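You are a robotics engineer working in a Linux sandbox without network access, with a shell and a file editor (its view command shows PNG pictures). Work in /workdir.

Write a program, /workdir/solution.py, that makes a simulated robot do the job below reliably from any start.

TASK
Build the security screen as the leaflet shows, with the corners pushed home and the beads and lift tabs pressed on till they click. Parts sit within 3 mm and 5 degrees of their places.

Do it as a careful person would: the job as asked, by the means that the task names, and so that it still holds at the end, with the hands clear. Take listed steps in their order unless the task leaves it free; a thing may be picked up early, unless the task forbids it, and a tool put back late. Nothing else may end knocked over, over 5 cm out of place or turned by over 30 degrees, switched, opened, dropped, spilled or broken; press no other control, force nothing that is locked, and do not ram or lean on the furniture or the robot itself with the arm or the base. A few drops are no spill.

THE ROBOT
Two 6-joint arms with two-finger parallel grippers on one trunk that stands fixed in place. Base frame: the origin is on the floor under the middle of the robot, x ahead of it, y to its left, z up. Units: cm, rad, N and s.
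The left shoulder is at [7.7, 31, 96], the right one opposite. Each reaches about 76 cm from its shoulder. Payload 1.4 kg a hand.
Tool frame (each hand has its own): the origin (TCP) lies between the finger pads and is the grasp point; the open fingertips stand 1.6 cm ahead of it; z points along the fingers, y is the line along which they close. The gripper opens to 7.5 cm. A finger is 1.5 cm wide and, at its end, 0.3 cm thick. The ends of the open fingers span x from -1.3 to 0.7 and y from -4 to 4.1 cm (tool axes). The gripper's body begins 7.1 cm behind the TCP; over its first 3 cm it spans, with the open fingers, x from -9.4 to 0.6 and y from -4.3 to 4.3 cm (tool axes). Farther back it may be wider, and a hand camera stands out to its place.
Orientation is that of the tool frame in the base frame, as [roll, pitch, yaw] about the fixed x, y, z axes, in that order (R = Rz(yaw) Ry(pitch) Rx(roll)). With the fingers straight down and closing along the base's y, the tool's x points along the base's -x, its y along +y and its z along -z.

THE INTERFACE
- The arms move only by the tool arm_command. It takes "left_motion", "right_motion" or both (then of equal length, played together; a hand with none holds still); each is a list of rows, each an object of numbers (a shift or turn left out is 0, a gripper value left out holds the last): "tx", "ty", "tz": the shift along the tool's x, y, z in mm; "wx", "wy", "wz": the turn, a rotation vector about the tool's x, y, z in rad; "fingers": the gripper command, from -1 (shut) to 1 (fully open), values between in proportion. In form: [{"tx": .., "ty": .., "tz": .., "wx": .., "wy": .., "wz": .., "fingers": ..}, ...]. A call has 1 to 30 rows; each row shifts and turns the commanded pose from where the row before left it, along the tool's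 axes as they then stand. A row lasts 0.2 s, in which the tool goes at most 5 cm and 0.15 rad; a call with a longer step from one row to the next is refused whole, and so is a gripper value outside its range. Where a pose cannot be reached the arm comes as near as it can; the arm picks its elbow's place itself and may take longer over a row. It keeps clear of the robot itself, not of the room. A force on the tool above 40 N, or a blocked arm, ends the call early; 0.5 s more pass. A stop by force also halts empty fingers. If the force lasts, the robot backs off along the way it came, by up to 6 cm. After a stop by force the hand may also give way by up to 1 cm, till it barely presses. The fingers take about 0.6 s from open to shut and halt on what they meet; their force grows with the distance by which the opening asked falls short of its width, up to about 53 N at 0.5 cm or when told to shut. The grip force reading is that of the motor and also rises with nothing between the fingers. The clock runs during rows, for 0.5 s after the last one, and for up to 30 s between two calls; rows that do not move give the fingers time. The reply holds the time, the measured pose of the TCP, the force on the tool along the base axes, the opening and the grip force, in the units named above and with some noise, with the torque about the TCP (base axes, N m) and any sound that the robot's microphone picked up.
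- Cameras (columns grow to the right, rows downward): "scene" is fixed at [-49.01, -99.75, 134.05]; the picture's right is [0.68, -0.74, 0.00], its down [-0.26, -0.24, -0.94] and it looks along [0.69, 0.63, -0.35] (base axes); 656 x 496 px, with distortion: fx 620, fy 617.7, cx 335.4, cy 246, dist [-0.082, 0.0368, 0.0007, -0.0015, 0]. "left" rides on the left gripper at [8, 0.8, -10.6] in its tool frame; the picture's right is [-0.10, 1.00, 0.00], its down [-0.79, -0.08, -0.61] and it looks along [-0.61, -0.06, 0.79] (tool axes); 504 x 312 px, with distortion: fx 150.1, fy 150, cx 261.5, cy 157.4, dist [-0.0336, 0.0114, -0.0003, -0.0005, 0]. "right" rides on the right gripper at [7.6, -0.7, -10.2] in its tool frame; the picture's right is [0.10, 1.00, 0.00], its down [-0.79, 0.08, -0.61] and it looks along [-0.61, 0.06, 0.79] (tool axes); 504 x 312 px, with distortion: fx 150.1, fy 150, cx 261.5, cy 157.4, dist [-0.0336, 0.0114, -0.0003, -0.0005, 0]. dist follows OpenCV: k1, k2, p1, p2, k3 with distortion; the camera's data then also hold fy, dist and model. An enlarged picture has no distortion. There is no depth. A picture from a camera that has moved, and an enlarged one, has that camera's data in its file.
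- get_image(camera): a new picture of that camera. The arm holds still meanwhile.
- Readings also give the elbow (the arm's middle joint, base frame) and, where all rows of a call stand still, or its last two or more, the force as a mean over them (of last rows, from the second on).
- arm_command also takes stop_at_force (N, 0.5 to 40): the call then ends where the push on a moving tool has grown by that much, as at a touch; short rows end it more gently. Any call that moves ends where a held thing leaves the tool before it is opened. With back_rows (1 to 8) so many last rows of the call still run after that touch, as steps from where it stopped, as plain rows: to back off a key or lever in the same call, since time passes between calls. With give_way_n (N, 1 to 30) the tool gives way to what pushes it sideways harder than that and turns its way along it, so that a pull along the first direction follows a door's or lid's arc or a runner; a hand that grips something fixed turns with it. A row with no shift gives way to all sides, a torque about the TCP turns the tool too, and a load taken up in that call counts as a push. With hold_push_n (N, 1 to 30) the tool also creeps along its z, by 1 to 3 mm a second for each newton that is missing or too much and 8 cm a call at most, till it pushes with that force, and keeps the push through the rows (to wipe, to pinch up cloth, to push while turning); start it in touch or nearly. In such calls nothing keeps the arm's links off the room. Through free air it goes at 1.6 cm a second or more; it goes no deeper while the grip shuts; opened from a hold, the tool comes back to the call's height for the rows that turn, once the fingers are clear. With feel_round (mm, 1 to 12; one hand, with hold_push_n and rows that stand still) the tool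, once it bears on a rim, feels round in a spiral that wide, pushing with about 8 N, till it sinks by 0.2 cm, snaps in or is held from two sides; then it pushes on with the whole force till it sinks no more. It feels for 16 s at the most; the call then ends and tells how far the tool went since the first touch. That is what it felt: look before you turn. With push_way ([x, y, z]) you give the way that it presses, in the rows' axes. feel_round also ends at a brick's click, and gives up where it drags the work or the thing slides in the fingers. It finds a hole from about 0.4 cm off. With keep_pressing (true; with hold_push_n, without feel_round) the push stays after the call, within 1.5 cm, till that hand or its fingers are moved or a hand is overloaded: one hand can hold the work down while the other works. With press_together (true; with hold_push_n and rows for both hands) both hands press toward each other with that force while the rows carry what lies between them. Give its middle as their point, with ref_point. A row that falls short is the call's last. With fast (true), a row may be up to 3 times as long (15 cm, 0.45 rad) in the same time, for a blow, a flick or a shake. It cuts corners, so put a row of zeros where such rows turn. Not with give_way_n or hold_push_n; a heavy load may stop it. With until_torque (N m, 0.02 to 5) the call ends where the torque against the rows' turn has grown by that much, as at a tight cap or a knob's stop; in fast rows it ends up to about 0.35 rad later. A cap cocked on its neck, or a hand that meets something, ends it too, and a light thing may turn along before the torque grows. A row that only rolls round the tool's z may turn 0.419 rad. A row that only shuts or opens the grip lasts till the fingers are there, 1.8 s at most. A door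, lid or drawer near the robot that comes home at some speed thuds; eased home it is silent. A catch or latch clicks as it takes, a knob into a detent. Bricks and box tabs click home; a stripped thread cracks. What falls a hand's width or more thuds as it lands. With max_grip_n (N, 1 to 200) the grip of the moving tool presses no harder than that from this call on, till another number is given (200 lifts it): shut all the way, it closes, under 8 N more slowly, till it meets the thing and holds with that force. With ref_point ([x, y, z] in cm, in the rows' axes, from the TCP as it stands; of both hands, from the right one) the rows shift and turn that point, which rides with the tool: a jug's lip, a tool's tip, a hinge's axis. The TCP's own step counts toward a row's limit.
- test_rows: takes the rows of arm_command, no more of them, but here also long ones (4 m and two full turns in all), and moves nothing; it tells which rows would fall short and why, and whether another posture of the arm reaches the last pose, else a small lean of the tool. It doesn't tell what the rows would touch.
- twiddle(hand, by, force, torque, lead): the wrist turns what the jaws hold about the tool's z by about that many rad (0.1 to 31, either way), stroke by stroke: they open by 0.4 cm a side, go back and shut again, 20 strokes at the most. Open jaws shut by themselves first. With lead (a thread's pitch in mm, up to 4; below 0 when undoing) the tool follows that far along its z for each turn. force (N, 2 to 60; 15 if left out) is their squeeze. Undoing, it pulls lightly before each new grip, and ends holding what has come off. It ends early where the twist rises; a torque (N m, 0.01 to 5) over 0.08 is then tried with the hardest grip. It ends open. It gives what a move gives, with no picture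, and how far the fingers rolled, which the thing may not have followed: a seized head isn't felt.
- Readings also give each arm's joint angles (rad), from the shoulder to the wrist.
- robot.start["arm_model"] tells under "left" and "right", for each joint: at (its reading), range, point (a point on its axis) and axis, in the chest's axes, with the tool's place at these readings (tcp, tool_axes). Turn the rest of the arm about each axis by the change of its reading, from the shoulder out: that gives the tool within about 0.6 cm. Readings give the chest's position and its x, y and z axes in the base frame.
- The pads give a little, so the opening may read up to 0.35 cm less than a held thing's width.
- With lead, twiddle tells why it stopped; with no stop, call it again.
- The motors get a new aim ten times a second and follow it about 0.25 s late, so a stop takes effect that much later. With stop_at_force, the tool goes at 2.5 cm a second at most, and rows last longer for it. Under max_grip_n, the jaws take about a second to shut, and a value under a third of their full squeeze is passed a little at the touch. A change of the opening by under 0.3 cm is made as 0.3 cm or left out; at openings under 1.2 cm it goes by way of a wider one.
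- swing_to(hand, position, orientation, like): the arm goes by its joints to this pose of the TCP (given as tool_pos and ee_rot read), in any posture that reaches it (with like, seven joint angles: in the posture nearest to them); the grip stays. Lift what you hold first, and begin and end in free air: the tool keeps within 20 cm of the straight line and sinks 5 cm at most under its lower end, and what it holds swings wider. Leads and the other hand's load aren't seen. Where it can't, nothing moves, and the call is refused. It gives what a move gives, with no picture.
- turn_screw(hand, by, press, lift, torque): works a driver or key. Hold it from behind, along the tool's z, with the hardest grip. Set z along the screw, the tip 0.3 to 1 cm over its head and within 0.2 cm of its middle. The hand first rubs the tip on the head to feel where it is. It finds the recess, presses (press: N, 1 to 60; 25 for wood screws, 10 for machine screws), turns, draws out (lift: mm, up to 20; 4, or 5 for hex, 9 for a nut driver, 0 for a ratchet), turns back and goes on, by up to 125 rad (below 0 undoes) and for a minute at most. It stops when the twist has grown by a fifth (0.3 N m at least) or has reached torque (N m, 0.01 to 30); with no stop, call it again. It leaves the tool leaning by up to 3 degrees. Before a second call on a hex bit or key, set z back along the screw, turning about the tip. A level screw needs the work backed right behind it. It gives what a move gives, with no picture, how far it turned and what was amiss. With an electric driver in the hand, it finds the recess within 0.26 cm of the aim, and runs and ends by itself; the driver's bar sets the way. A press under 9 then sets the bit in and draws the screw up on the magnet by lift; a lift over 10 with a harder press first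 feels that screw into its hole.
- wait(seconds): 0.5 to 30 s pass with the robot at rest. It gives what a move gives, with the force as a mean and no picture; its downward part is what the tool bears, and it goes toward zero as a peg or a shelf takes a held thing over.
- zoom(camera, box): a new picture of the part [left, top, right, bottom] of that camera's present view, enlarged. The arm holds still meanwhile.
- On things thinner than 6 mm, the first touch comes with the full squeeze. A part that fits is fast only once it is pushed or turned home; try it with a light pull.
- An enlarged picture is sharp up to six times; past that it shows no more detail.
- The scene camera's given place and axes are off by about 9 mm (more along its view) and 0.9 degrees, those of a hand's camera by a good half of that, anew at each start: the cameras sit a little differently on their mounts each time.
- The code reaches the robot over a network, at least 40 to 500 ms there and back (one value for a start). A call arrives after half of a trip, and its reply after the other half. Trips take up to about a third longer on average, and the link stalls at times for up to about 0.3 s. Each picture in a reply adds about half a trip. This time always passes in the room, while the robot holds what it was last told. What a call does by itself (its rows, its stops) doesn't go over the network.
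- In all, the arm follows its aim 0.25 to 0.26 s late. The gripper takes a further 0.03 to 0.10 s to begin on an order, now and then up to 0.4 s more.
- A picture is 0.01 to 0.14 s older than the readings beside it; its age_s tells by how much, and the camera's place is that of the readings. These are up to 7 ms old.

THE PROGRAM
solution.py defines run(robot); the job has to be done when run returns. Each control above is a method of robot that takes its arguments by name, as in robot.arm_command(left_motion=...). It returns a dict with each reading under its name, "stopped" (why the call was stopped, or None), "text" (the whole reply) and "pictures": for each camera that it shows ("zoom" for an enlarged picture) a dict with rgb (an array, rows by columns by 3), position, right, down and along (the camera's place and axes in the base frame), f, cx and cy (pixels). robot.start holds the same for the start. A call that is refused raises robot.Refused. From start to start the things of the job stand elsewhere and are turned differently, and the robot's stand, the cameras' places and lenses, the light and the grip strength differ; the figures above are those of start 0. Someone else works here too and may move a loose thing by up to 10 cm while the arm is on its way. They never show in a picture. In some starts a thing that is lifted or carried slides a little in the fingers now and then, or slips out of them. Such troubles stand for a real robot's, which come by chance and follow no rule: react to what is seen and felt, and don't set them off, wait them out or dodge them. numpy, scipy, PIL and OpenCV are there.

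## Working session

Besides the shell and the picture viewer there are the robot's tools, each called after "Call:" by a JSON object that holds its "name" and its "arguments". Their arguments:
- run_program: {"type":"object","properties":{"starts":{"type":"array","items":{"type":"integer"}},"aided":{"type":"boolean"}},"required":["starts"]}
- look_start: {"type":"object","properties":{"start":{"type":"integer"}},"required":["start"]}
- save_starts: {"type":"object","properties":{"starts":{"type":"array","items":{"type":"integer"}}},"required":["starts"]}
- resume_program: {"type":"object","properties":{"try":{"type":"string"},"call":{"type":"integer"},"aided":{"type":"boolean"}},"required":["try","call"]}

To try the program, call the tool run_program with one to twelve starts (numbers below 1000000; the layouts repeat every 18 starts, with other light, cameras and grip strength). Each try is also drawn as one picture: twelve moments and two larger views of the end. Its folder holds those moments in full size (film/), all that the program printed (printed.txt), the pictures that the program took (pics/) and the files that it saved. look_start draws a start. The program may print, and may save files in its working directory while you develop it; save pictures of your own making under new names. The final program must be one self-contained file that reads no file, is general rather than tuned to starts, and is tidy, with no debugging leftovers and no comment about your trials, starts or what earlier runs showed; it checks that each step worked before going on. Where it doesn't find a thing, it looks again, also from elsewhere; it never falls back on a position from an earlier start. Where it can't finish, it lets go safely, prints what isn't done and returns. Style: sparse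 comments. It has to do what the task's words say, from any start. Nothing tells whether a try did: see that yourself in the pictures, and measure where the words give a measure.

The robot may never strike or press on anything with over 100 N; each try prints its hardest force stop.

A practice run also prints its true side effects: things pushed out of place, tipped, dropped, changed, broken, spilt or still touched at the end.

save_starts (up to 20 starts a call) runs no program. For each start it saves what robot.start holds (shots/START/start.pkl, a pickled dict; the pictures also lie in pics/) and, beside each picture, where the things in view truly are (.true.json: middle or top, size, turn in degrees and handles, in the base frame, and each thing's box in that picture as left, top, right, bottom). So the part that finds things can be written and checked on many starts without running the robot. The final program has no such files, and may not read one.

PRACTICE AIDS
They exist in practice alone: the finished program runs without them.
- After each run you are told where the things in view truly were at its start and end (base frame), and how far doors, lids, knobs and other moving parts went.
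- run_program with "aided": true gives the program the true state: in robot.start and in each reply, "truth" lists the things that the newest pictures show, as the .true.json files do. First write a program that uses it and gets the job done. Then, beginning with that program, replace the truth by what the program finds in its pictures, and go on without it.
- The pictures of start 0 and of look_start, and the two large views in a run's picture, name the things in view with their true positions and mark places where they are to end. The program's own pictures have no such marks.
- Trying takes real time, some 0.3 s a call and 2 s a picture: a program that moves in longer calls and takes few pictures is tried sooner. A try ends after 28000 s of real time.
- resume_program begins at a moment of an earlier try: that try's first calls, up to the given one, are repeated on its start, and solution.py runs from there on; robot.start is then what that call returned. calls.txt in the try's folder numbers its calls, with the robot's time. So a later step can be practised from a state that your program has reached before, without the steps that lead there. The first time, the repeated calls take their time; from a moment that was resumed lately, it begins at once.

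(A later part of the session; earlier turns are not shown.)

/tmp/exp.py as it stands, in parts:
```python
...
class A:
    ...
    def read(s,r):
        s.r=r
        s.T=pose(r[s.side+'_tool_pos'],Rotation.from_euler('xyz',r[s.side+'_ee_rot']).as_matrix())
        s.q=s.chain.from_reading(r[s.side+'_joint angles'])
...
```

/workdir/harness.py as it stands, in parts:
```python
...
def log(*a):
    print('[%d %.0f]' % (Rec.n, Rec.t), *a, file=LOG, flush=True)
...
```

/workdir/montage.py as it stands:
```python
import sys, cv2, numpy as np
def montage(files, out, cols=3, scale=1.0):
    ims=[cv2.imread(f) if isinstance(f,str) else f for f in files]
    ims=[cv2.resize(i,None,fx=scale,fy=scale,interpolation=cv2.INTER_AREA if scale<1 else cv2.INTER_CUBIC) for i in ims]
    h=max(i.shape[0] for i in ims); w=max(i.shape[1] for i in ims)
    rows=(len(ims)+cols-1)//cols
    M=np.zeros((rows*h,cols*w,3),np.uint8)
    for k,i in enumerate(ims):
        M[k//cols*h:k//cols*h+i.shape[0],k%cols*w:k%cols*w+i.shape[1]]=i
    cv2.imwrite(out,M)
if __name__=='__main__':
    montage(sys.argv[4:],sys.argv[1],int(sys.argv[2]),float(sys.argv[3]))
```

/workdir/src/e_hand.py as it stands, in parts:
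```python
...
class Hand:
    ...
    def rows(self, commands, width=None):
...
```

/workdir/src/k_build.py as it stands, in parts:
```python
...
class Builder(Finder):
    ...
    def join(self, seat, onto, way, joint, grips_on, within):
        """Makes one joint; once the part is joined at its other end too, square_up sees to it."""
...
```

```bash
cd /workdir && cat harness.py | head -90; cat src/e_hand.py
```

```text
# ---- practice harness (not part of the final program)
import pickle, os, glob, time, sys, traceback
np.set_printoptions(precision=2, suppress=True, linewidth=170)
LOG = open('log.txt', 'a') if not globals().get('OFFLINE') else sys.stdout
def log(*a):
    print('[%d %.0f]' % (Rec.n, Rec.t), *a, file=LOG, flush=True)
class Rec:
    n = 0; t = 0
    def __init__(s, robot):
        s.robot, s.start, s.Refused = robot, robot.start, robot.Refused
        s.file = open('rec.pkl', 'wb'); s.put('start', {}, robot.start)
    def put(s, name, k, r):
        r = dict(r); r['pictures'] = {c: dict(p, rgb=cv2.imencode('.png', p['rgb'], [cv2.IMWRITE_PNG_COMPRESSION, 1])[1]) for c, p in r.get('pictures', {}).items()}
        pickle.dump((name, k, r), s.file); s.file.flush()
    def __getattr__(s, name):
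        if name.startswith('__'): raise AttributeError(name)
        def call(**k):
            Rec.n += 1
            r = getattr(s.robot, name)(**k); s.put(name, k, r); s.last = r
            Rec.t = r.get('time_s', Rec.t)
            extra = [l for l in r['text'].split('\n') if l.strip() and not l.startswith(('left_', 'right_', 'time_s', 'chest', 'pictures', 'stops so')) and 'joints allow' not in l]
            if (r['stopped'] or extra) and name != 'zoom': log('  reply:', r['stopped'], extra)
            return r
        return call
class _P(pickle.Pickler):
    def persistent_id(s, o):
        if isinstance(o, Rec): return ('robot', None)
        if isinstance(o, type) and o.__name__ in globals() and globals()[o.__name__] is o and o.__module__ == Rec.__module__: return ('class', o.__name__)
        if isinstance(o, Shape):
            for k, v in SHAPES.items():
                if v is o: return ('shape', k)
class _U(pickle.Unpickler):
    def persistent_load(s, i):
        return s.robot if i[0] == 'robot' else globals()[i[1]] if i[0] == 'class' else SHAPES[i[1]]
def checkpoint(name, obj, robot):
    os.makedirs('ck', exist_ok=True)
    with open('ck/%04d_%s.pkl' % (Rec.n, name), 'wb') as f: _P(f).dump((Rec.n, robot.start, obj))
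def load_checkpoint(path, robot):
    u = _U(open(glob.glob(path)[0], 'rb')); u.robot = robot
    Rec.n, robot.start, obj = u.load()
    return obj
def overlay(pic, cam, bodies, screens=(), scale=2, col=(0, 0, 255)):
    im = cv2.resize(np.clip(pic.rgb[..., ::-1], 0, 255).astype(np.uint8), None, fx=scale, fy=scale, interpolation=cv2.INTER_CUBIC)
    bodies = [b for b in bodies if len(b.shape.edges)]
    if not bodies: return im
    own, local, owner, _ = segments(pic, cam, bodies, 6)
    px = pic.pixels(local); k = (local[..., 2] > 2).all(1) & pic.shows(px, -5).all(1); px, local = px[k], local[k]
    d, _ = trace(cam, pic.rays(px).reshape(-1, 3), bodies + list(screens), -0.01)
    k = (d.reshape(-1, 2) > local[..., 2]).all(1)
    for a, b in ((px[k] + 0.5) * scale - 0.5) * 16:
        cv2.line(im, tuple(map(int, a)), tuple(map(int, b)), col, 1, cv2.LINE_AA, 4)
    return im
def snap(world, hand, tag=''):
    os.makedirs('ov', exist_ok=True)
    for i, p in enumerate(world.pictures):
        cv2.imwrite('ov/%04d_%s_%d.jpg' % (Rec.n, tag, i), overlay(p, hand.camera, world.bodies, world.screens(hand)))
def truth_bodies(things):
    B = []; nl = 0
    for t in things:
        x, y, _ = t['centre']; T = flat(x, y, t['yaw'] * DEG, 74); n = t['name']
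        if 'rail' in n: B.append(Body({'stu': 'studded rail', 'pla': 'top rail', 'sho': 'short rail'}[n[:3]], T @ flat(0, -0.6, 0)))
        elif 'corner' in n: B.append(Body('corner', T @ flat(-1.7, -1.7, 0)))
        elif 'short' in n: B.append(Body('short bead', T))
        elif 'long' in n: B.append(Body(['brown bead', 'black bead'][nl], T)); nl += 1
        elif 'tab' in n: B.append(Body('tab', T @ pose((0, 1, 0.8), rot((PI / 2, 0, 0)))))
        elif 'stand' in n: B.append(Body('stand', T @ flat(0, 0, PI / 2)))
        elif 'mesh' in n: B.append(Body('mesh', flat(x, y, t['yaw'] * DEG, 82.95) @ pose((0, 0.1, 0), rot((PI / 2, 0, 0)))))
    return B
def all_truth(reply):
    th = {}
    def walk(o):
        if isinstance(o, dict) and 'centre' in o: th[(o['name'], tuple(o['centre']))] = o
        elif isinstance(o, dict): [walk(v) for v in o.values()]
        elif isinstance(o, list): [walk(v) for v in o]
    walk(reply.get('truth', []))
    return list(th.values())
def tell_truth(robot, *bodies):
    th = all_truth(robot.last)
    for b in bodies:
        if th:
            t = min(th, key=lambda t: norm(np.array(t['centre']) - b.middle))
            log('   truth', t['name'], t['centre'], t['yaw'], t['tilt'], '| mine', b.middle, round(yaw_of(b.T) / DEG, 1), round(np.arccos(min(1, b.T[2, 2])) / DEG, 1))
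import ctypes
    for _n in ('scipy_openblas_set_num_threads64_', 'scipy_openblas_set_num_threads', 'openblas_set_num_threads'):
        if hasattr(ctypes.CDLL(_l), _n): getattr(ctypes.CDLL(_l), _n)(1)

# ---------------------------------------------------------------- one arm

TOP = 74.0
OPEN = 7.5
ROW_KEYS = ("tx", "ty", "tz", "wx", "wy", "wz")

# What separates an arm's readings from its true pose, and how large each part may be.
OFFSET, SAG, STRETCH, BASE, TOOL, MOUNT, SLACK = (slice(a, b) for a, b in (
    (0, 6), (6, 10), (10, 16), (16, 19), (19, 22), (22, 28), (28, 34)))
ARM_SPREAD = np.r_[0.007, 0.005, 0.007, 0.05, 0.03, 0.04, 0.0003, 0.0006, 0.0025, 0.005, [0.004] * 4, 0.01, 0.002,
                   [0.15] * 3, 0.25, 0.12, 0.35, 0.4, 0.4, 1.2, [0.006] * 3, [0.07] * 3, [0.0035] * 3]
MID_POSTURE = np.array([0, 0.8, 1.3, 1.0, 0, 0])
STIFFNESS = np.array([8000, 8000, 8000, 1000, 1000, 1000])  # N cm per rad
FRICTION = np.array([0.15, 0.42, 0.33, 0.42, 0.27, 0.24]) * DEG  # how far a moving joint trails its command
SHORT_STEP = np.array([0.7, 0.9, 0.6, 0.5, 0.7, 0.6])  # the share of that which shows in short steps
FLEX = 0.07  # the links' unread bending, as a share of the joints' give


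class Failed(Exception):
    pass


class Hand:
    def __init__(self, robot, side):
        self.robot, self.side = robot, side
        self.chain = Chain(robot.start["arm_model"][side], np.array(robot.start["chest position"]))
        self.out = np.sign(self.chain.base[1])
        self.error = np.zeros(len(ARM_SPREAD))
        self.error[SAG] = 0, 0, 0.0085, 0.015
        self.mount = np.eye(4)
        self.covers = [Body("cover", np.eye(4), FINGER_COVERS[s], self) for s in (-1, 1)]
        self.palm = Body("palm", np.eye(4), PALM, self)
        self.boom = Body("boom", np.eye(4), CAMERA_BOOM, self)
        self.held = self.slot = None
        self.bend, self.lead = np.zeros(6), np.zeros(6)
        self.clicked, self.swaying, self.out_of_step = False, False, True
        self.take_reading(robot.start)
        self.mount = inv(self.read) @ Picture(robot.start["pictures"][side]).given
        self.update()
        self.command, self.looked_from = self.read, self.q

    def take_reading(self, reply):
        turn = Rotation.from_euler("xyz", reply[self.side + "_ee_rot"]).as_matrix()
        self.read = pose(reply[self.side + "_tool_pos"], turn)
        self.q = self.chain.from_reading(reply[self.side + "_joint angles"])
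        self.width = reply[self.side + "_width"]
        for sign, cover in zip((-1, 1), self.covers):
            cover.rel = pose((0, sign * self.width / 2, 0))
        self.update()

    def joint_errors(self, q):
        points, axes, T = self.chain.frames(q)
        centres = np.vstack([(points[1:4] + points[2:5]) / 2, points[4] + 6 * T[:3, 2]])
        weights = np.array([0.144, 0.096, 0.046, 0.108])
        load = np.array([np.cross(UP, weights[min(j - 1, 3):] @ (centres[min(j - 1, 3):] - points[j])) @ axes[j]
                         for j in range(1, 5)])
        return self.error[OFFSET] + np.r_[0, self.error[SAG] * load, 0] + self.error[STRETCH] * (q - MID_POSTURE)

    def update(self):
        """Works out the true poses of tool and camera from the readings."""
        self.true_q = self.q + self.joint_errors(self.q) - self.bend
        T = nudged(self.chain.forward(self.true_q), between(self.chain.forward(self.q), self.read))
        self.T = nudged(shifted(T, self.error[BASE]) @ pose(self.error[TOOL]), self.error[SLACK])
        self.camera = self.T @ self.mount @ nudged(np.eye(4), self.error[MOUNT])

    def sensitivity(self):
        """How tool and camera shift, and turn about the base frame's origin, with each of the arm's errors."""
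        kept, T, camera = self.error, self.T, self.camera
        columns = []
        for step in np.eye(len(kept)) * 1e-6:
            self.error = kept + step
            self.update()
            columns.append(np.r_[between(ORIGIN, self.T @ inv(T)), between(ORIGIN, self.camera @ inv(camera))] / 1e-6)
        self.error = kept
        self.update()
        return np.split(np.array(columns).T, 2)

    def reading_for(self, T):
        T = shifted(nudged(T, -self.error[SLACK]) @ pose(-self.error[TOOL]), -self.error[BASE])
        q = self.chain.inverse(T)[0]
        return self.chain.forward(q - self.joint_errors(q - self.error[OFFSET]))

    def joints(self, T):
        """True joint angles for true poses, and the angle left to the nearest limit."""
        T = np.array(T)
        T[..., :3, 3] -= self.error[BASE]
        q, room = self.chain.inverse(T)
        motor = q - self.error[OFFSET]
        return q, np.minimum(room + 0.03, np.minimum(motor - self.chain.low, self.chain.high - motor).min(-1))

    def rows(self, commands, width=None):
        rows = []
        for command in commands:
            step, self.command = inv(self.command) @ command, command
            rows.append(dict(zip(ROW_KEYS, map(float, np.r_[10 * step[:3, 3], rotvec(step)]))))
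            if width is not None:
                rows[-1]["fingers"] = float(np.clip(2 * width / OPEN - 1, -1, 1))
        return rows

    def send(self, commands, width=None, **options):
        angles, room = self.chain.inverse(np.array([self.command, *commands]))
        if room[1:].min() < 0.01:
            angles = angles.clip(self.chain.low + 0.01, self.chain.high - 0.01)
            commands = self.paced([self.chain.forward(q) for q in angles[1:]], 4.8)
        for step in np.diff(angles, axis=0):
            self.lead = np.clip(self.lead + step, -FRICTION, FRICTION)
        self.swaying = norm(angles[-1] - angles[-2]) > 0.03
        for start in range(0, len(commands), 30):
            before, rows = self.command, self.rows(commands[start:start + 30], width)
            try:
                reply = self.robot.arm_command(**{self.side + "_motion": rows}, **options)
            except self.robot.Refused:
                self.command = before
                raise Failed("a move of the %s arm was refused" % self.side)
            self.take_reading(reply)
            self.clicked |= "snap" in reply["text"] or "click" in reply["text"]
            if reply["stopped"] or self.side + " hand out of reach" in reply["text"]:
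                self.command, self.bend, self.out_of_step = self.read, np.zeros(6), True
                self.update()
                raise Failed("the %s arm was stopped" % self.side)

    def calm(self):
        for _ in range(6):
            if self.swaying:
                before = self.read
                self.take_reading(self.robot.wait(seconds=0.5))
                self.swaying = norm(between(before, self.read) * [1, 1, 1, 15, 15, 15]) > 0.08

    def catch_up(self):
        """The commanded pose is never read out; it shows in where the tool hangs in free air."""
        self.calm()
        shown = self.chain.forward(self.chain.inverse(self.read)[0] + self.lead)
        self.command = nudged(self.command, between(self.command, shown) * (1 if self.out_of_step else 0.4))
        self.out_of_step = False

    def paced(self, targets, pace, turn=0.145):
        commands = [self.command]
        for target in targets:
            last, step = commands[-1], between(commands[-1], target)
            count = int(max(norm(step[:3]) / pace, norm(step[3:]) / turn)) + 1
            commands += [nudged(last, step * k / count) for k in range(1, count + 1)]
        return commands[1:]

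    def ramp(self, command, pace=1.5):
        self.send(self.paced([command], pace, 0.1))

    def follow(self, path, pace, width=None):
        self.send(self.paced([self.reading_for(T) for T in path], pace), width)

    def line(self, T, pace=1.5):
        self.bend = np.zeros(6)
        now, goal = self.chain.inverse(np.array([self.read, self.reading_for(T)]))[0]
        self.ramp(self.chain.forward(goal + np.clip(goal - now, -FRICTION, FRICTION)), pace)

    def step(self, command, pace=1.5):
        """Goes to that command, and past it by the slack of the joints that turn back."""
        now, goal = self.chain.inverse(np.array([self.command, command]))[0]
        slack = FRICTION * np.sign(goal - now) - self.lead
        self.ramp(self.chain.forward(goal + slack * np.minimum(2 * abs(goal - now) / FRICTION, SHORT_STEP)), pace)

    def glide(self, T, pace=0.8):
        """Goes to T, keeping the lead that the command already has."""
        self.step(nudged(self.command, between(self.T, T)), pace)

    def settle(self, T, within=0.05, tries=5, at=(0, 0, 0)):
        """Leads the command past T until the joints' friction has let that point of the tool get there."""
        point = pose(at)
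        for _ in range(tries):
            miss = between(self.T @ point, T @ point)
            if norm(miss[:3]) < within and norm(miss[3:]) < max(within / 8, 0.006) or norm(self.push) > 5:
                break
            self.step(nudged(self.command @ point, np.clip(0.5 + norm(miss[:3]), 0.6, 0.85) * miss) @ inv(point))
        return norm(between(self.T @ point, T @ point)[:3])

    def bear_down(self, force, depth):
        """Lowers the tool until it rests on something with about that force, by that depth at most."""
        heights, free = [np.inf, self.T[2, 3]], np.clip(self.push[2], -1.5, -0.8)
        for _ in range(int(depth / 0.15) + 14):
            if self.push[2] < free - force and heights[-2] - heights[-1] < 0.07 or heights[-1] < heights[1] - depth:
                break
            self.ramp(shifted(self.command, -0.15 * UP))
            heights.append(self.T[2, 3])

    def compliance(self, q):
        """How far each joint gives to a force at the fingertips."""
        points, axes, T = self.chain.frames(q)
        return np.cross(axes, apply(T, (0, 0, 1.1)) - points) / STIFFNESS[:, None]

    @property
    def push(self):
        """The force with which the fingertips press, told by how far the joints trail their command."""
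        lag, give = self.chain.inverse(self.command)[0] - self.q, self.compliance(self.true_q)
        return np.linalg.solve(give.T @ give + 2e-6 * np.eye(3), give.T @ lag)

    def strength(self, T, way):
        """The force that can be asked along that way at T before a joint's command meets its limit."""
        q = self.chain.inverse(self.reading_for(T))[0]
        give = self.compliance(q) @ way
        return np.min(np.where(give > 0, self.chain.high - 0.04 - q, q - self.chain.low - 0.04) / (abs(give) + 1e-9))

    def press(self, T, force):
        """Winds the joints up so that the tool, resting at T, presses with that force and stays upright."""
        q = self.chain.inverse(self.reading_for(T))[0]
        force = unit(force) * np.clip(self.strength(T, unit(force)), 0, norm(force))
        give = self.compliance(self.true_q) @ force
        start = self.chain.inverse(self.command)[0]
        count = int(norm((q + give - start) * [40, 40, 30, 20, 20, 10]) / 1.0) + 1
        self.bend = FLEX * give
        self.send([self.chain.forward(angles) for angles in np.linspace(start, q + give, count + 1)[1:]])

    def set_width(self, width, force=200):
        self.send([self.command], width, max_grip_n=force)
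        for _ in range(4):
            before = self.width
            if abs(before - width) < 0.15:
                break
            self.send([self.command])
            if abs(before - self.width) < 0.05:
                break
```

```bash
cd /workdir && tools/steps 029_start60 | cut -c1-600; awk -F'[][ ]' '$2>=380 && $2<=790' runs/029_start60/log.txt | grep -E "STEP|joint|FAILED|reply|pick|put|relay|rake" | sed -E 's/ +/ /g' | cut -c1-150 | tail -70
```

```text
0@100 1@184 2@251 3@373 <F@385 3 the left arm was stopped> 3@395 4@466 5@536 <F@547 5 the top rail could not be gripped where it lay> 5@557 6@617 7@681 8@787 <F@1005 8 the top does not go on> 6@1012 <F@1018 6 the fingers met something at the corner> 6@1027 <F@1033 6 the fingers met something at the corner> 6@1043 <F@1049 6 the fingers met something at the corner> 6@1058 <F@1064 6 the fingers met something at the corner> 6@1072 <F@1078 6 the fingers met something at the corner> 6@1086 <F@1092 6 the fingers met something at the corner> 
[385 400] reply: stopped in row 4 (left hand): the held thing left the tool; the commanded pose is now the measured one ['stopped in row 4 (left hand)
[385 400] FAILED 3 the left arm was stopped
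[395 412] === STEP 0 lay_rail ('bottom rail',) cpu 32
[395 412] === STEP 1 fit_corner ('bottom left corner',) cpu 32
[395 412] === STEP 2 fit_corner ('bottom right corner',) cpu 32
[395 412] === STEP 3 fit_side ('left rail',) cpu 32
[395 412] pick left <short rail [58.9 17.6]> grip(w2.0 c-0.7 at [ 2.4 -0. 2.1] tilt 21)
[423 436] pick left <short rail [43.4 33.4]> grip(w2.0 c-1.0 at [ 2.1 -0. 2.1] tilt 7) 0
[466 462] joint ('bottom left corner', 'bottom rail') [ 0.04 -0.04 0.41]
[466 462] joint ('bottom left corner', 'left rail') [0.04 0. 0.16]
[466 462] joint ('bottom right corner', 'bottom rail') [-0.06 0.01 -0.04]
[466 462] === STEP 4 fit_side ('right rail',) cpu 35
[466 462] pick left <short rail [62.9 33.3]> grip(w2.0 c-0.4 at [-2.6 0. 2.1] tilt 28)
[493 486] pick left <short rail [43.4 8.3]> grip(w2.0 c-1.0 at [-2.1 -0. 2.1] tilt 7) 0
[536 514] joint ('bottom left corner', 'bottom rail') [-0.06 0. 0.19]
[536 514] joint ('bottom left corner', 'left rail') [-0.01 -0. -0.23]
[536 514] joint ('bottom right corner', 'bottom rail') [-0.01 0.03 -0.16]
[536 514] joint ('bottom right corner', 'right rail') [0.01 0.01 0.07]
[536 514] === STEP 5 lay_rail ('top rail',) cpu 38
[536 514] relay <top rail [62.2 -7. ]> [[left,[..245]]] ..
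[536 514] rake <top rail [62.2 -7. ]>
[547 539] FAILED 5 the top rail could not be gripped where it lay
[557 551] === STEP 0 lay_rail ('bottom rail',) cpu 41
[557 551] === STEP 1 fit_corner ('bottom left corner',) cpu 41
[557 551] === STEP 2 fit_corner ('bottom right corner',) cpu 41
[557 551] === STEP 3 fit_side ('left rail',) cpu 41
[557 551] === STEP 4 fit_side ('right rail',) cpu 41
[557 551] === STEP 5 lay_rail ('top rail',) cpu 41
[557 551] relay <top rail [56.5 -9.4]> [[left,[..246]]] ..
[557 551] pick left <top rail [56.5 -9.4]> grip(w2.0 c1.3 at [-3.6 0. 2. ] tilt 41)
[571 572] put left T([51.2 45.8 74. ] yaw -9)
[587 586] pick left <top rail [51.6 46.6]> grip(w2.0 c0.1 at [-0.3 -0. 2.1] tilt 14)
[601 598] put left T([52.8 20.9 74. ] yaw 90)
[617 614] joint ('bottom left corner', 'bottom rail') [ 0.01 -0.02 0.69]
[617 614] joint ('bottom left corner', 'left rail') [0.01 0.02 0.65]
[617 614] joint ('bottom right corner', 'bottom rail') [ 0.01 0.02 -0.58]
[617 614] joint ('bottom right corner', 'right rail') [ 0. -0.01 -0.29]
[617 614] === STEP 6 fit_corner ('top left corner',) cpu 43
[617 614] pick left <corner [29.9 44.3]> grip(w5.4 c0.0 at [1.7 0.1 1.9] tilt -7)
[641 639] pick left <corner [50.8 35.4]> grip(w5.4 c-1.0 at [ 1.7 -0. 1.8] tilt -0) 0
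[681 671] joint ('bottom left corner', 'bottom rail') [ 0.03 -0.01 0.79]
[681 671] joint ('bottom left corner', 'left rail') [-0. 0. -1.77]
[681 671] joint ('bottom right corner', 'bottom rail') [-0.04 0. -0.35]
[681 671] joint ('bottom right corner', 'right rail') [0.04 0. 0.06]
[681 671] joint ('top left corner', 'left rail') [ 2.55 1.53 -4.8 ]
[681 671] joint ('top left corner', 'top rail') [ 0.03 -0.02 0.32]
[681 671] === STEP 7 fit_corner ('top right corner',) cpu 46
[681 671] relay <corner [ 48. -12.4]> [[left,[..6]]] ..
[681 671] pick right <corner [ 48. -12.4]> grip(w5.4 c0.0 at [-0.1 1.7 1.9] tilt 7)
[694 686] put right T([47.3 -8.6 74. ] yaw 100)
[710 701] pick left <corner [45.3 -7.3]> grip(w5.4 c-0.4 at [0.6 1.7 1.9] tilt 28)
[738 735] pick left <corner [50.9 6.6]> grip(w5.4 c-0.7 at [0.4 1.7 1.9] tilt 21) 0
[787 765] joint ('bottom left corner', 'bottom rail') [-0. -0. 0.61]
[787 765] joint ('bottom left corner', 'left rail') [ 0.06 -0. -0.54]
[787 765] joint ('bottom right corner', 'bottom rail') [ 0.03 0. -1.02]
[787 765] joint ('bottom right corner', 'right rail') [ 0.8 -0.01 0.94]
[787 765] joint ('top left corner', 'left rail') [ 2.91 1. -3.65]
[787 765] joint ('top left corner', 'top rail') [-0.01 -0. 0.55]
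[787 765] joint ('top right corner', 'right rail') [ 3.45 0.15 -0.78]
[787 765] joint ('top right corner', 'top rail') [-0.01 -0.02 0.3 ]
[787 765] === STEP 8 fit_top () cpu 51
```

```bash
cd /workdir && tools/lg 029_start60 641 787 "slide plays|settle|fit left" 200 | cut -c1-200 | head -70; ls runs/029_start60/ov | awk -F_ '$1>=725 && $1<=796' | tr '\n' ' '
```

```text
[641 639] fit left [0.01 -0.04 0.01 -0.01 -0.03 -0.04]
[646 647] fit left [-0.02 -0. -0.04 0.05 0.02 -0.09]
[647 648] settle [0.12 0.06 -0.04 -0.1 -0.18 -0.3 ] push [0.32 -0.27 -1.3 ]
[652 653] settle [-0.01 0.09 0.11 0.06 -0.07 0.04] push [-0.15 -0.42 -0.82]
[655 655] fit left [-0.02 0.08 0.02 -0.1 -0.06 0.09] corner [0.1 -0.1 0.02 -0.1 -0.06 -0.61]
[657 655] fit left [-0. 0. -0.01 0. -0.08 0. ]
[658 657] slide plays [3.21 0. 0.6 ] moved 0.00 wig 0 stride 0.76 err [0.14 0.15 0. 0.03 -0.32 -0.01] push [-0.15 -0.27 -0.57]
[659 657] fit left [0. 0. 0. -0.01 -0. -0. ]
[660 658] slide plays [2.68 -0.18 -0.07] moved 0.61 wig 0 stride 0.23 err [0.16 0.13 -0. 0.01 -0.39 0.18] push [-0.4 -0.3 -0.59]
[661 658] fit left [0. 0. -0. -0.01 -0.01 -0. ]
[662 659] slide plays [2.62 -0.17 -0.22] moved 0.09 wig 0 stride 0.00 err [-0.05 -0.04 -0.02 -0.06 0.07 0.02] push [-0.24 -0.24 -0.66]
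[663 659] fit left [0. -0. -0. -0.01 -0.01 -0. ]
[664 660] slide plays [2.56 0.05 0.05] moved 0.04 wig 0 stride 0.30 err [0. -0.11 0. -0.14 -0.01 -0.33] push [-0.16 -0.12 -0.66]
[665 660] fit left [0. 0. -0.01 -0.01 -0. -0. ]
[666 661] slide plays [2.16 0.02 0.34] moved 0.41 wig 0 stride 0.30 err [-0.11 0.06 -0.02 0.03 0.11 0.35] push [-0.27 -0.26 -0.69]
[667 661] fit left [0. -0. -0. -0.01 -0.01 0. ]
[668 662] slide plays [1.95 0.01 -0.29] moved 0.24 wig 0 stride 0.30 err [-0.13 -0.04 -0.03 0.01 0.01 0.18] push [-0.46 -0.25 -0.52]
[669 662] fit left [0. 0. -0. -0.01 -0.01 -0. ]
[670 664] slide plays [1.62 0.02 0.06] moved 0.34 wig 0 stride 0.60 err [-0.05 -0.06 -0.06 -0.03 0.13 -0.17] push [-0.37 -0.18 -0.37]
[671 664] fit left [-0. -0. 0. -0.01 -0.02 0.01] short rail [-0.21 -0.16 0. -0. 0. -0.59] corner [0.07 -0.17 0. -0. -0. -0.8 ] corner [-0.22 -0.06 0. 0. -0. -0.6 ] studded rail [-0.08 -0.08 0. 0. -0. 
[672 665] slide plays [0.95 0.01 0.12] moved 0.66 wig 0 stride 0.60 err [0.09 0.12 -0.04 -0.07 0.09 -0.12] push [-0.19 -0.23 -0.49]
[673 665] fit left [0.01 0. -0. -0.01 -0.02 0.01] short rail [-0.19 -0.13 0. 0. -0. -0.52] corner [0.05 -0.11 0. 0. 0. -0.71] corner [-0.2 -0.05 0. -0. -0. -0.53] studded rail [-0.07 -0.06 0. 0. -0. -
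[674 666] slide plays [0.5 -0.03 -0.09] moved 0.48 wig 0 stride 0.58 err [0.06 0.04 -0.04 0.01 0.04 0.21] push [-0.18 -0.15 -0.23]
[675 666] fit left [0.01 0. -0. -0. -0.01 0. ] short rail [-0.21 -0.17 0. 0. -0. -0.6 ] corner [0.07 -0.16 0. 0. 0. -0.8 ] corner [-0.22 -0.07 0. -0. -0. -0.61] studded rail [-0.07 -0.09 0. 0. -0. -0.
[681 671] fit left [0. -0.01 -0.02 0.01 0.02 0.01] short rail [-0.18 0.11 0. -0. 0. -0.23] corner [-0.07 -0.09 0. 0. -0. -0.44] corner [-0.06 0.24 0. 0. 0. -0.35] corner [-0.19 0.15 0. -0. -0. -0.23] 
[688 680] settle [-0.1 0.04 -0.05 0.11 0.15 -0.2 ] push [-0.15 0.12 0. ]
[690 682] settle [0.03 -0.05 0.07 -0.15 -0.05 -0.04] push [0.04 0.49 -1.43]
[704 697] settle [-0.07 -0.02 -0.05 -0.04 0.14 -0.24] push [-0.14 0.23 0.5 ]
[716 716] fit left [0.06 0.05 -0.02 0.31 0.12 -0.07]
[718 718] settle [-0.17 0.06 -0.06 0. 0.39 -0.06] push [-0.38 -0.12 -0.43]
[722 722] settle [-0.05 -0.01 -0.07 0.21 -0.07 0.17] push [-0.04 0.06 0.82]
[725 724] fit left [-0.02 0.02 -0.05 0.03 -0.07 0. ] corner [-0.06 -0.17 -0.04 0.03 -0.07 0.27]
[731 730] fit left [-0.02 -0.05 0.06 -0.1 0.04 0.07] short rail [0.11 0.04 0. 0. -0. 0.3 ] corner [-0.09 0.09 0. -0. 0. 0.26] corner [-0.1 0.02 0. -0. -0. 0. ] corner [-0.2 0.01 0. -0. 0. 0.05] corner
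[734 733] settle [-0.05 -0.04 -0.03 -0.38 -0.39 -0.17] push [-0.94 0.44 1.49]
[738 735] fit left [0.01 0.02 0.01 0.12 0.01 -0.01] corner [-0.13 -0.04 0. -0. -0. -0.2 ]
[742 737] fit left [0.03 0.01 0.06 -0.06 -0.06 0.05]
[743 739] settle [0.15 0.02 0.08 -0.28 -0.58 -0.06] push [-0.15 0.17 -0.69]
[744 740] settle [0.05 -0.05 -0.02 0.42 0.3 -0.16] push [0.38 -0.33 -1.16]
[747 742] fit left [0.01 -0.01 0.01 -0.02 -0.01 -0.01]
[749 742] fit left [0.01 0. 0.02 -0.05 -0.11 0.02]
[750 744] slide plays [2.82 0.11 0.12] moved 0.00 wig 0 stride 0.37 err [0.17 -0.17 0. -0.29 -0.34 0.08] push [-0.1 -0. -0.59]
[751 744] fit left [-0. -0.01 0.02 0.02 -0. 0.01] short rail [0.08 0.08 0. -0. 0. 0.62] corner [-0.07 0.16 0. 0. -0. 0.39] corner [0.09 -0.02 0. 0. 0. 0.42] short rail [-0.08 0.06 0. 0. 0. 0.4 ] top r
[752 745] slide plays [2.8 0.08 0.22] moved 0.19 wig 0 stride 0.35 err [0.01 -0.31 0.06 -0.26 -0.5 -0.22] push [-0.36 0.25 -0.43]
[753 745] fit left [-0. 0. -0. 0. -0. -0.]
[754 746] slide plays [2.71 0.02 0.08] moved 0.04 wig 0 stride 0.26 err [-0.1 -0.07 0.05 0.11 0.26 -0.21] push [-0.04 -0.02 -0.69]
[755 746] fit left [-0. -0.01 0.01 0. 0.01 0. ]
[756 747] slide plays [2.59 -0.15 0.22] moved 0.19 wig 0 stride 0.00 err [-0.11 -0.02 0.13 -0.23 0.02 0.03] push [-0.13 0.2 -0.78]
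[757 747] fit left [-0. 0. -0.01 -0.01 -0. -0.01]
[758 748] slide plays [2.53 -0.15 -0.24] moved -0.02 wig 0 stride 0.00 err [-0.14 0.1 0.03 -0.01 0.36 0.16] push [0.05 0.19 -0.87]
[759 748] fit left [-0. -0. 0.02 0.01 -0. 0. ] top rail [-0.02 0.1 0. 0. 0. -0. ]
[760 749] slide plays [2.52 -0.12 -0.26] moved 0.10 wig 0 stride 0.00 err [-0.1 0.01 0.08 0.12 0.26 0.19] push [0.12 0.12 -0.99]
[761 749] fit left [-0. 0. 0. 0. -0.01 0. ]
[762 750] slide plays [2.48 -0.09 -0.21] moved 0.01 wig 0 stride 0.00 err [0.02 -0.03 0.05 0.02 0.14 0.14] push [0.31 -0.01 -0.98]
[763 750] fit left [-0. -0. 0.01 0. -0.01 -0. ]
[764 751] slide plays [2.5 0.04 -0.28] moved -0.03 wig 0 stride 0.30 err [0.07 -0.28 0.07 0.03 -0.23 -0.27] push [0.31 -0.01 -1.13]
[765 751] fit left [-0. 0. -0. -0.01 -0. -0.01]
[766 752] slide plays [2.48 0.13 0.22] moved 0.02 wig 0 stride 0.30 err [0.15 -0.22 0.09 -0.17 -0.61 -0.31] push [-0.13 0.17 -0.93]
[767 752] fit left [-0. -0. -0.01 -0. -0. -0. ]
[768 753] slide plays [2.4 0.13 0.31] moved 0.08 wig 0 stride 0.30 err [0.17 0.07 0.07 -0.19 -0.3 0.06] push [-0.14 0.27 -0.87]
[769 753] fit left [-0. -0. -0. -0. -0.02 -0. ]
[770 754] slide plays [2.07 0.12 -0.09] moved 0.37 wig 0 stride 0.30 err [0.15 -0.24 0.1 -0.29 -0.43 0.02] push [-0.43 0.51 -0.67]
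[771 754] fit left [-0. -0. -0.01 -0.01 -0.01 -0. ]
[772 755] slide plays [1.99 0.08 0.04] moved 0.06 wig 0 stride 0.30 err [0.07 -0.1 0.06 -0.12 -0.38 -0.06] push [-0.71 0.74 -0.56]
[773 755] fit left [-0.01 -0.01 0. -0.01 -0.02 -0. ]
[774 756] slide plays [1.85 -0.01 0.12] moved 0.20 wig 0 stride 0.30 err [-0.08 0.07 0.02 0.06 0.09 -0.44] push [-0.43 0.58 -0.62]
[775 756] fit left [-0.01 0. 0. -0.01 0. -0. ]
[776 758] slide plays [1.44 -0.01 0.44] moved 0.37 wig 0 stride 0.60 err [0.13 -0.17 0.07 -0.14 -0.02 -0.3 ] push [-0.07 0.5 -0.88]
[777 758] fit left [-0. -0. 0. -0.01 -0. -0.01]
[778 759] slide plays [1.06 -0. 0.51] moved 0.43 wig 0 stride 0.60 err [0.04 -0.08 0.04 -0.26 -0.03 -0.01] push [-0.27 0.76 -0.73]
[779 759] fit left [-0. -0. 0. -0. 0.01 -0. ]
0725_l_0.jpg 0731_l_0.jpg 0731_l_1.jpg 0738_l_0.jpg 0738_l_1.jpg 0742_l_0.jpg 0742_l_1.jpg 0747_l_0.jpg 0749_l_0.jpg 0749_l_1.jpg 0751_l_0.jpg 0753_l_0.jpg 0755_l_0.jpg 0757_l_0.jpg 0759_l_0.jpg 0761_l_0.jpg 0763_l_0.jpg 0765_l_0.jpg 0767_l_0.jpg 0769_l_0.jpg 0771_l_0.jpg 0773_l_0.jpg 0775_l_0.jpg 0777_l_0.jpg 0779_l_0.jpg 0781_l_0.jpg 0787_l_0.jpg 0787_l_1.jpg 0794_l_0.jpg 0794_l_1.jpg 0794_l_2.jpg 0794_l_3.jpg 0794_l_4.jpg 
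```

```bash
cd /workdir && d=runs/029_start60/ov; python3 montage.py v/a.jpg 2 0.75 $d/0657_l_0.jpg $d/0675_l_0.jpg $d/0749_l_0.jpg $d/0779_l_0.jpg && echo ok
```

```text
ok
```

View /workdir/v/a.jpg

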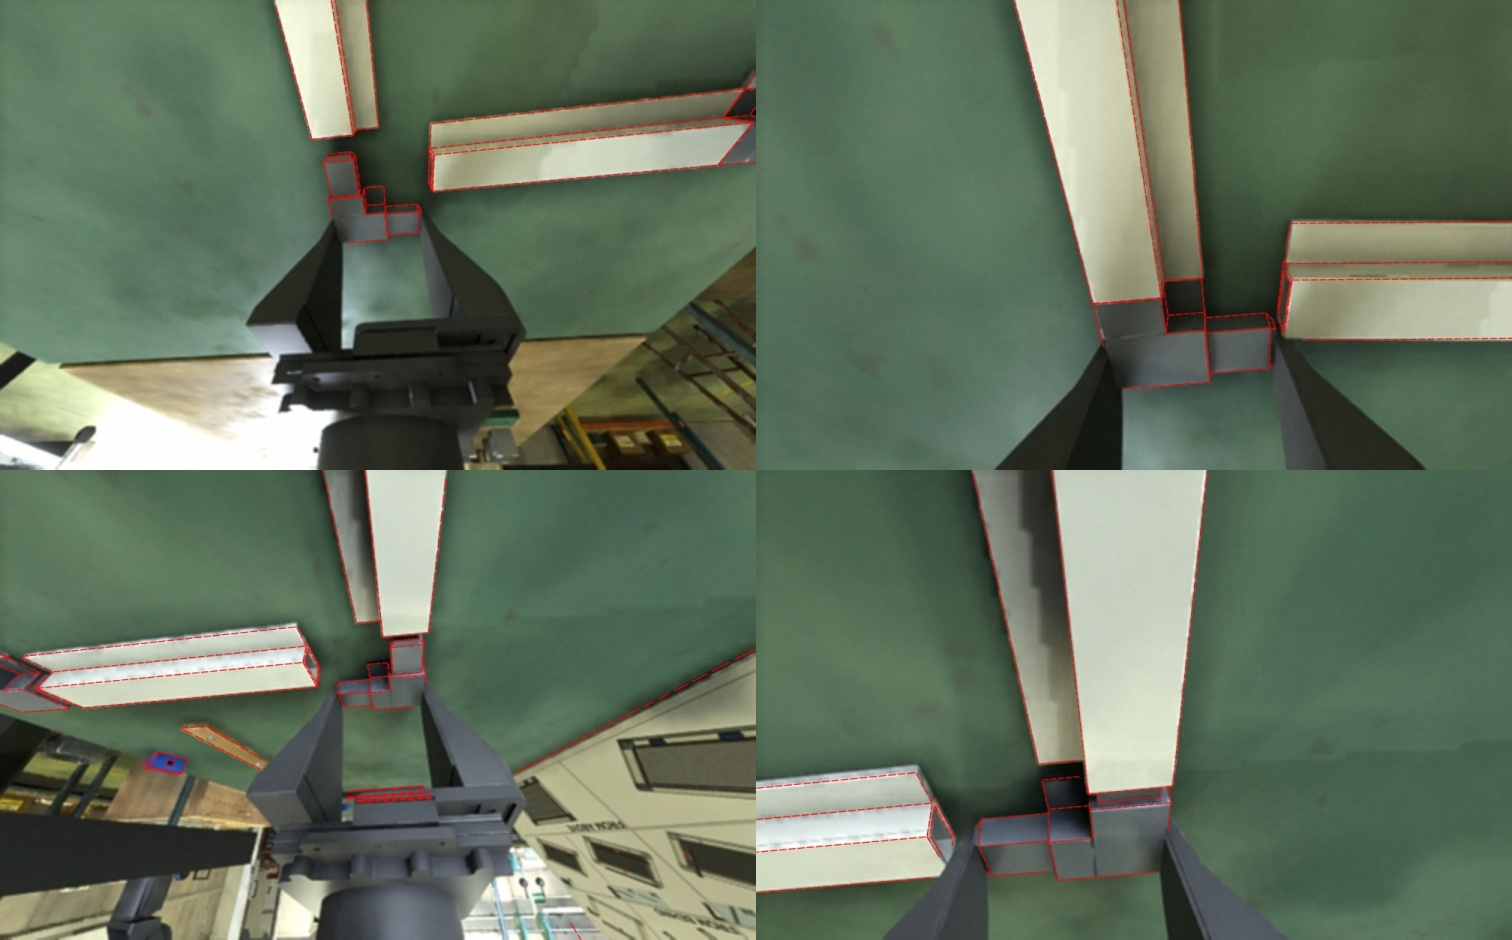

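```bash
cd /workdir && cat > tools/top.py <<'E'
import re,sys,glob,numpy as np
for f in sorted(sum([glob.glob('/workdir/runs/%s*/log.txt'%a) for a in sys.argv[1:]],[])):
    L=open(f).read().split('\n'); on=False; rows=[]; views=[]
    for l in L:
        if 'STEP 8' in l: on=True
        elif ('STEP' in l or 'FAILED' in l) and on and rows: break
        if on and 'view gaps' in l: views.append(re.findall(r'float64\((.*?)\)',l))
        if on and 'slide plays' in l: rows.append(np.array(l.split('plays [')[1].split(']')[0].split(),float))
    if not rows: continue
    R=np.array(rows); i=np.argmax(R[:,[0,3]].max(1)<1.95) or len(R)
    near=[r for r in R[:i] if r[[0,3]].min()<2.27]
    print(f.split('/')[3][:3],f.split('/')[3][9:],'view',views[0],len(views),'spread0 %.2f'%(R[0,4]-R[0,1]),'n',i,'near',len(near),' '.join('(%.2f %.2f|%.2f %.2f)'%tuple(r[[0,3,1,4]]) for r in R[max(0,i-2):i]))
E
python3 tools/top.py 025 026 027 028 029; grep -n "corner" src/c_shapes.py; sed -n 1,61p src/h_grips.py
```

```text
025 38 view ['-0.17', '0.04'] 1 spread0 0.15 n 9 near 4 (1.89 2.43|0.10 -0.17) (1.55 1.98|0.05 -0.07)
025 40 view ['0.14', '0.15'] 1 spread0 -0.01 n 5 near 2 (2.15 2.30|0.07 -0.09) (1.90 2.07|0.06 -0.06)
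025 41 view ['-0.02', '-0.06'] 1 spread0 -0.16 n 8 near 4 (2.13 2.10|0.19 -0.08) (1.99 1.81|0.05 -0.06)
025 42 view ['-0.11', '-0.21'] 1 spread0 -0.04 n 8 near 5 (2.03 1.93|0.16 -0.01) (1.99 1.65|0.08 0.07)
026 45 view ['0.01', '0.01'] 1 spread0 -0.01 n 6 near 3 (2.27 1.92|0.09 -0.05) (2.05 1.66|0.08 -0.04)
026 46 view ['-0.19', '0.14'] 2 spread0 0.04 n 10 near 5 (2.08 1.68|0.06 0.03) (2.09 1.60|0.02 0.01)
026 47 view ['0.1', '0.18'] 1 spread0 0.03 n 11 near 6 (2.14 1.70|-0.02 -0.05) (1.99 1.51|-0.02 -0.05)
026 48 view ['-0.15', '0.07'] 2 spread0 0.09 n 10 near 3 (2.15 2.19|0.14 -0.10) (2.14 2.01|0.10 -0.12)
027 49 view ['-1.95', '-1.96'] 1 spread0 -0.13 n 7 near 4 (2.28 1.75|0.18 -0.00) (1.97 1.43|0.18 -0.01)
027 50 view ['0.05', '0.18'] 1 spread0 0.12 n 6 near 2 (2.12 2.21|-0.00 -0.01) (1.84 2.06|-0.05 -0.05)
027 51 view ['-0.12', '-0.11'] 1 spread0 -0.01 n 6 near 4 (2.08 1.48|0.20 0.03) (2.10 1.27|0.07 0.00)
027 52 view ['-0.26', '-0.12'] 1 spread0 0.13 n 6 near 1 (2.56 2.33|0.02 -0.05) (2.16 1.96|0.08 0.03)
027 53 view ['-0.1', '0.01'] 1 spread0 0.03 n 4 near 2 (2.49 2.26|0.05 -0.05) (2.13 1.92|0.07 0.00)
027 54 view ['-0.08', '0.08'] 1 spread0 0.10 n 6 near 1 (2.36 2.31|-0.05 -0.02) (2.23 2.02|0.02 0.02)
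029 56 view ['1.64', '1.43'] 2 spread0 -0.16 n 14 near 7 (2.23 2.20|0.04 -0.16) (2.21 2.20|0.00 -0.13)
029 57 view ['0.12', '0.13'] 1 spread0 -0.01 n 7 near 3 (2.18 2.27|0.02 -0.08) (2.02 2.16|0.03 -0.06)
029 58 view ['-0.1', '-0.07'] 1 spread0 0.02 n 11 near 8 (2.24 2.02|0.17 -0.03) (2.10 1.65|0.08 0.02)
029 59 view ['-0.06', '0.01'] 1 spread0 -0.03 n 6 near 3 (2.54 2.04|0.05 -0.09) (2.15 1.72|0.12 0.02)
029 60 view ['1.54', '0.13'] 4 spread0 -0.59 n 21 near 15 (2.07 2.15|0.23 -0.33) (2.08 2.14|0.28 -0.33)
029 61 view ['-1.72', '-1.77'] 1 spread0 -0.08 n 16 near 7 (2.08 1.24|0.28 0.02) (1.95 0.83|-0.01 -0.02)
029 62 view ['-0.01', '-0.06'] 1 spread0 -0.15 n 5 near 0 (2.33 2.31|0.25 0.02) (2.30 2.27|0.12 -0.06)
029 63 view ['0.56', '0.49'] 1 spread0 -0.06 n 11 near 6 (2.18 1.89|0.07 -0.05) (2.01 1.54|-0.03 -0.05)
029 64 view ['0.05', '0.13'] 1 spread0 0.04 n 10 near 5 (2.22 2.00|0.05 -0.07) (1.95 1.76|0.02 -0.02)
029 65 view ['-0.06', '0.0'] 1 spread0 0.07 n 7 near 3 (2.18 1.89|0.02 -0.04) (1.95 1.66|0.01 -0.03)
029 66 view ['-0.04', '0.1'] 1 spread0 0.11 n 6 near 4 (2.38 1.98|-0.03 -0.03) (2.12 1.72|-0.05 -0.04)
5:    """A convex piece: its corners, face planes and sharp edges."""
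84:def corner_shape():
108:    "corner": corner_shape(),


# ---------------------------------------------------------------- grips

X_AXIS, Y_AXIS = np.eye(3)[:2]
RAILS = ("studded rail", "top rail", "short rail")
BEADS = ("short bead", "black bead", "brown bead")
LOOSE = RAILS + BEADS + ("corner", "tab")
FIXTURES = ("fence", "stand", "leaflet")
TILTS = np.array([-25, -15, -7, 0, 7, 14, 21, 28, 35, 41]) * DEG
HOOKS = [(0, tilt) for tilt in TILTS[3:9]] + list(itertools.product((-1, 1), np.array([32, 40, 47, 53]) * DEG))
HOVER = 3.5
CLEAR = 0.2


class Grip:
    """A tool pose, relative to a body, at which the jaws close on it."""

    def __init__(self, rel, width, cost):
        self.rel, self.width, self.cost = rel, width, cost
        self.opening = width + (1.4 if width > 0.5 else 1.0)


def tips_at(point, rotation, height):
    """The tool pose that has the fingertips round that point, their lowest corner at that height."""
    ends = np.array([(x, y, TIP) for x in (-0.57, 0.57) for y in (-0.27, 0.27)]) @ rotation.T
    position = point - rotation @ (0, 0, TIP - 0.4)
    position[2] = TOP + height - ends[:, 2].min()
    return pose(position, rotation)


def grips_at(body, middle, axis, width, height, cost=0.0, tilts=TILTS):
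    """Grips that close along an axis of a lying body."""
    across, back = body.T[:3, :3] @ axis, inv(body.T)
    headings = np.arctan2(across[1], across[0]) + np.array([-PI / 2, PI / 2])
    return [Grip(back @ tips_at(apply(body.T, middle), facing(heading, tilt), height), width, cost + 2 * tilt ** 2)
            for heading in headings for tilt in tilts]


def corner_grips(corner, axis):
    """Between the end of the tang along that axis and the face behind it."""
    return grips_at(corner, 1.7 * axis, axis, 5.4, 0.2)


def rail_grips(rail, place, cost=0.0):
    return [grip for height, extra in ((LEDGE + 0.17, 0), (0.65, 1.5))
            for grip in grips_at(rail, (place, 0, 0), Y_AXIS, TUBE, height, cost + extra)]


def all_grips(body):
    if body.name == "corner":
        return (corner_grips(body, X_AXIS) + grips_at(body, (3.3, 0, 0), Y_AXIS, 1.56, 0.2, 3)
                + corner_grips(body, Y_AXIS) + grips_at(body, (0, 3.3, 0), X_AXIS, 1.56, 0.2, 3))
    if body.name == "tab":
        axis, width, heights = (Y_AXIS, 1.6, (1.0, 1.5)) if abs(body.T[2, 0]) > 0.9 else (X_AXIS, 2.8, (0.2, 0.4))
        return [g for z in (0.6, 0.8) for height in heights for g in grips_at(body, (0, 0, z), axis, width, height, height)]
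    grips = []
    for place in (body.shape.points[:, 0].max() - 1.3) * np.array([0, -0.3, 0.3, -0.65, 0.65, -1, 1]):
        cost = 0.04 * place ** 2
        grips += rail_grips(body, place, cost) if body.name in RAILS else grips_at(body, (place, 0, 0), Y_AXIS, 1.1, 0.25, cost)
    return grips
```

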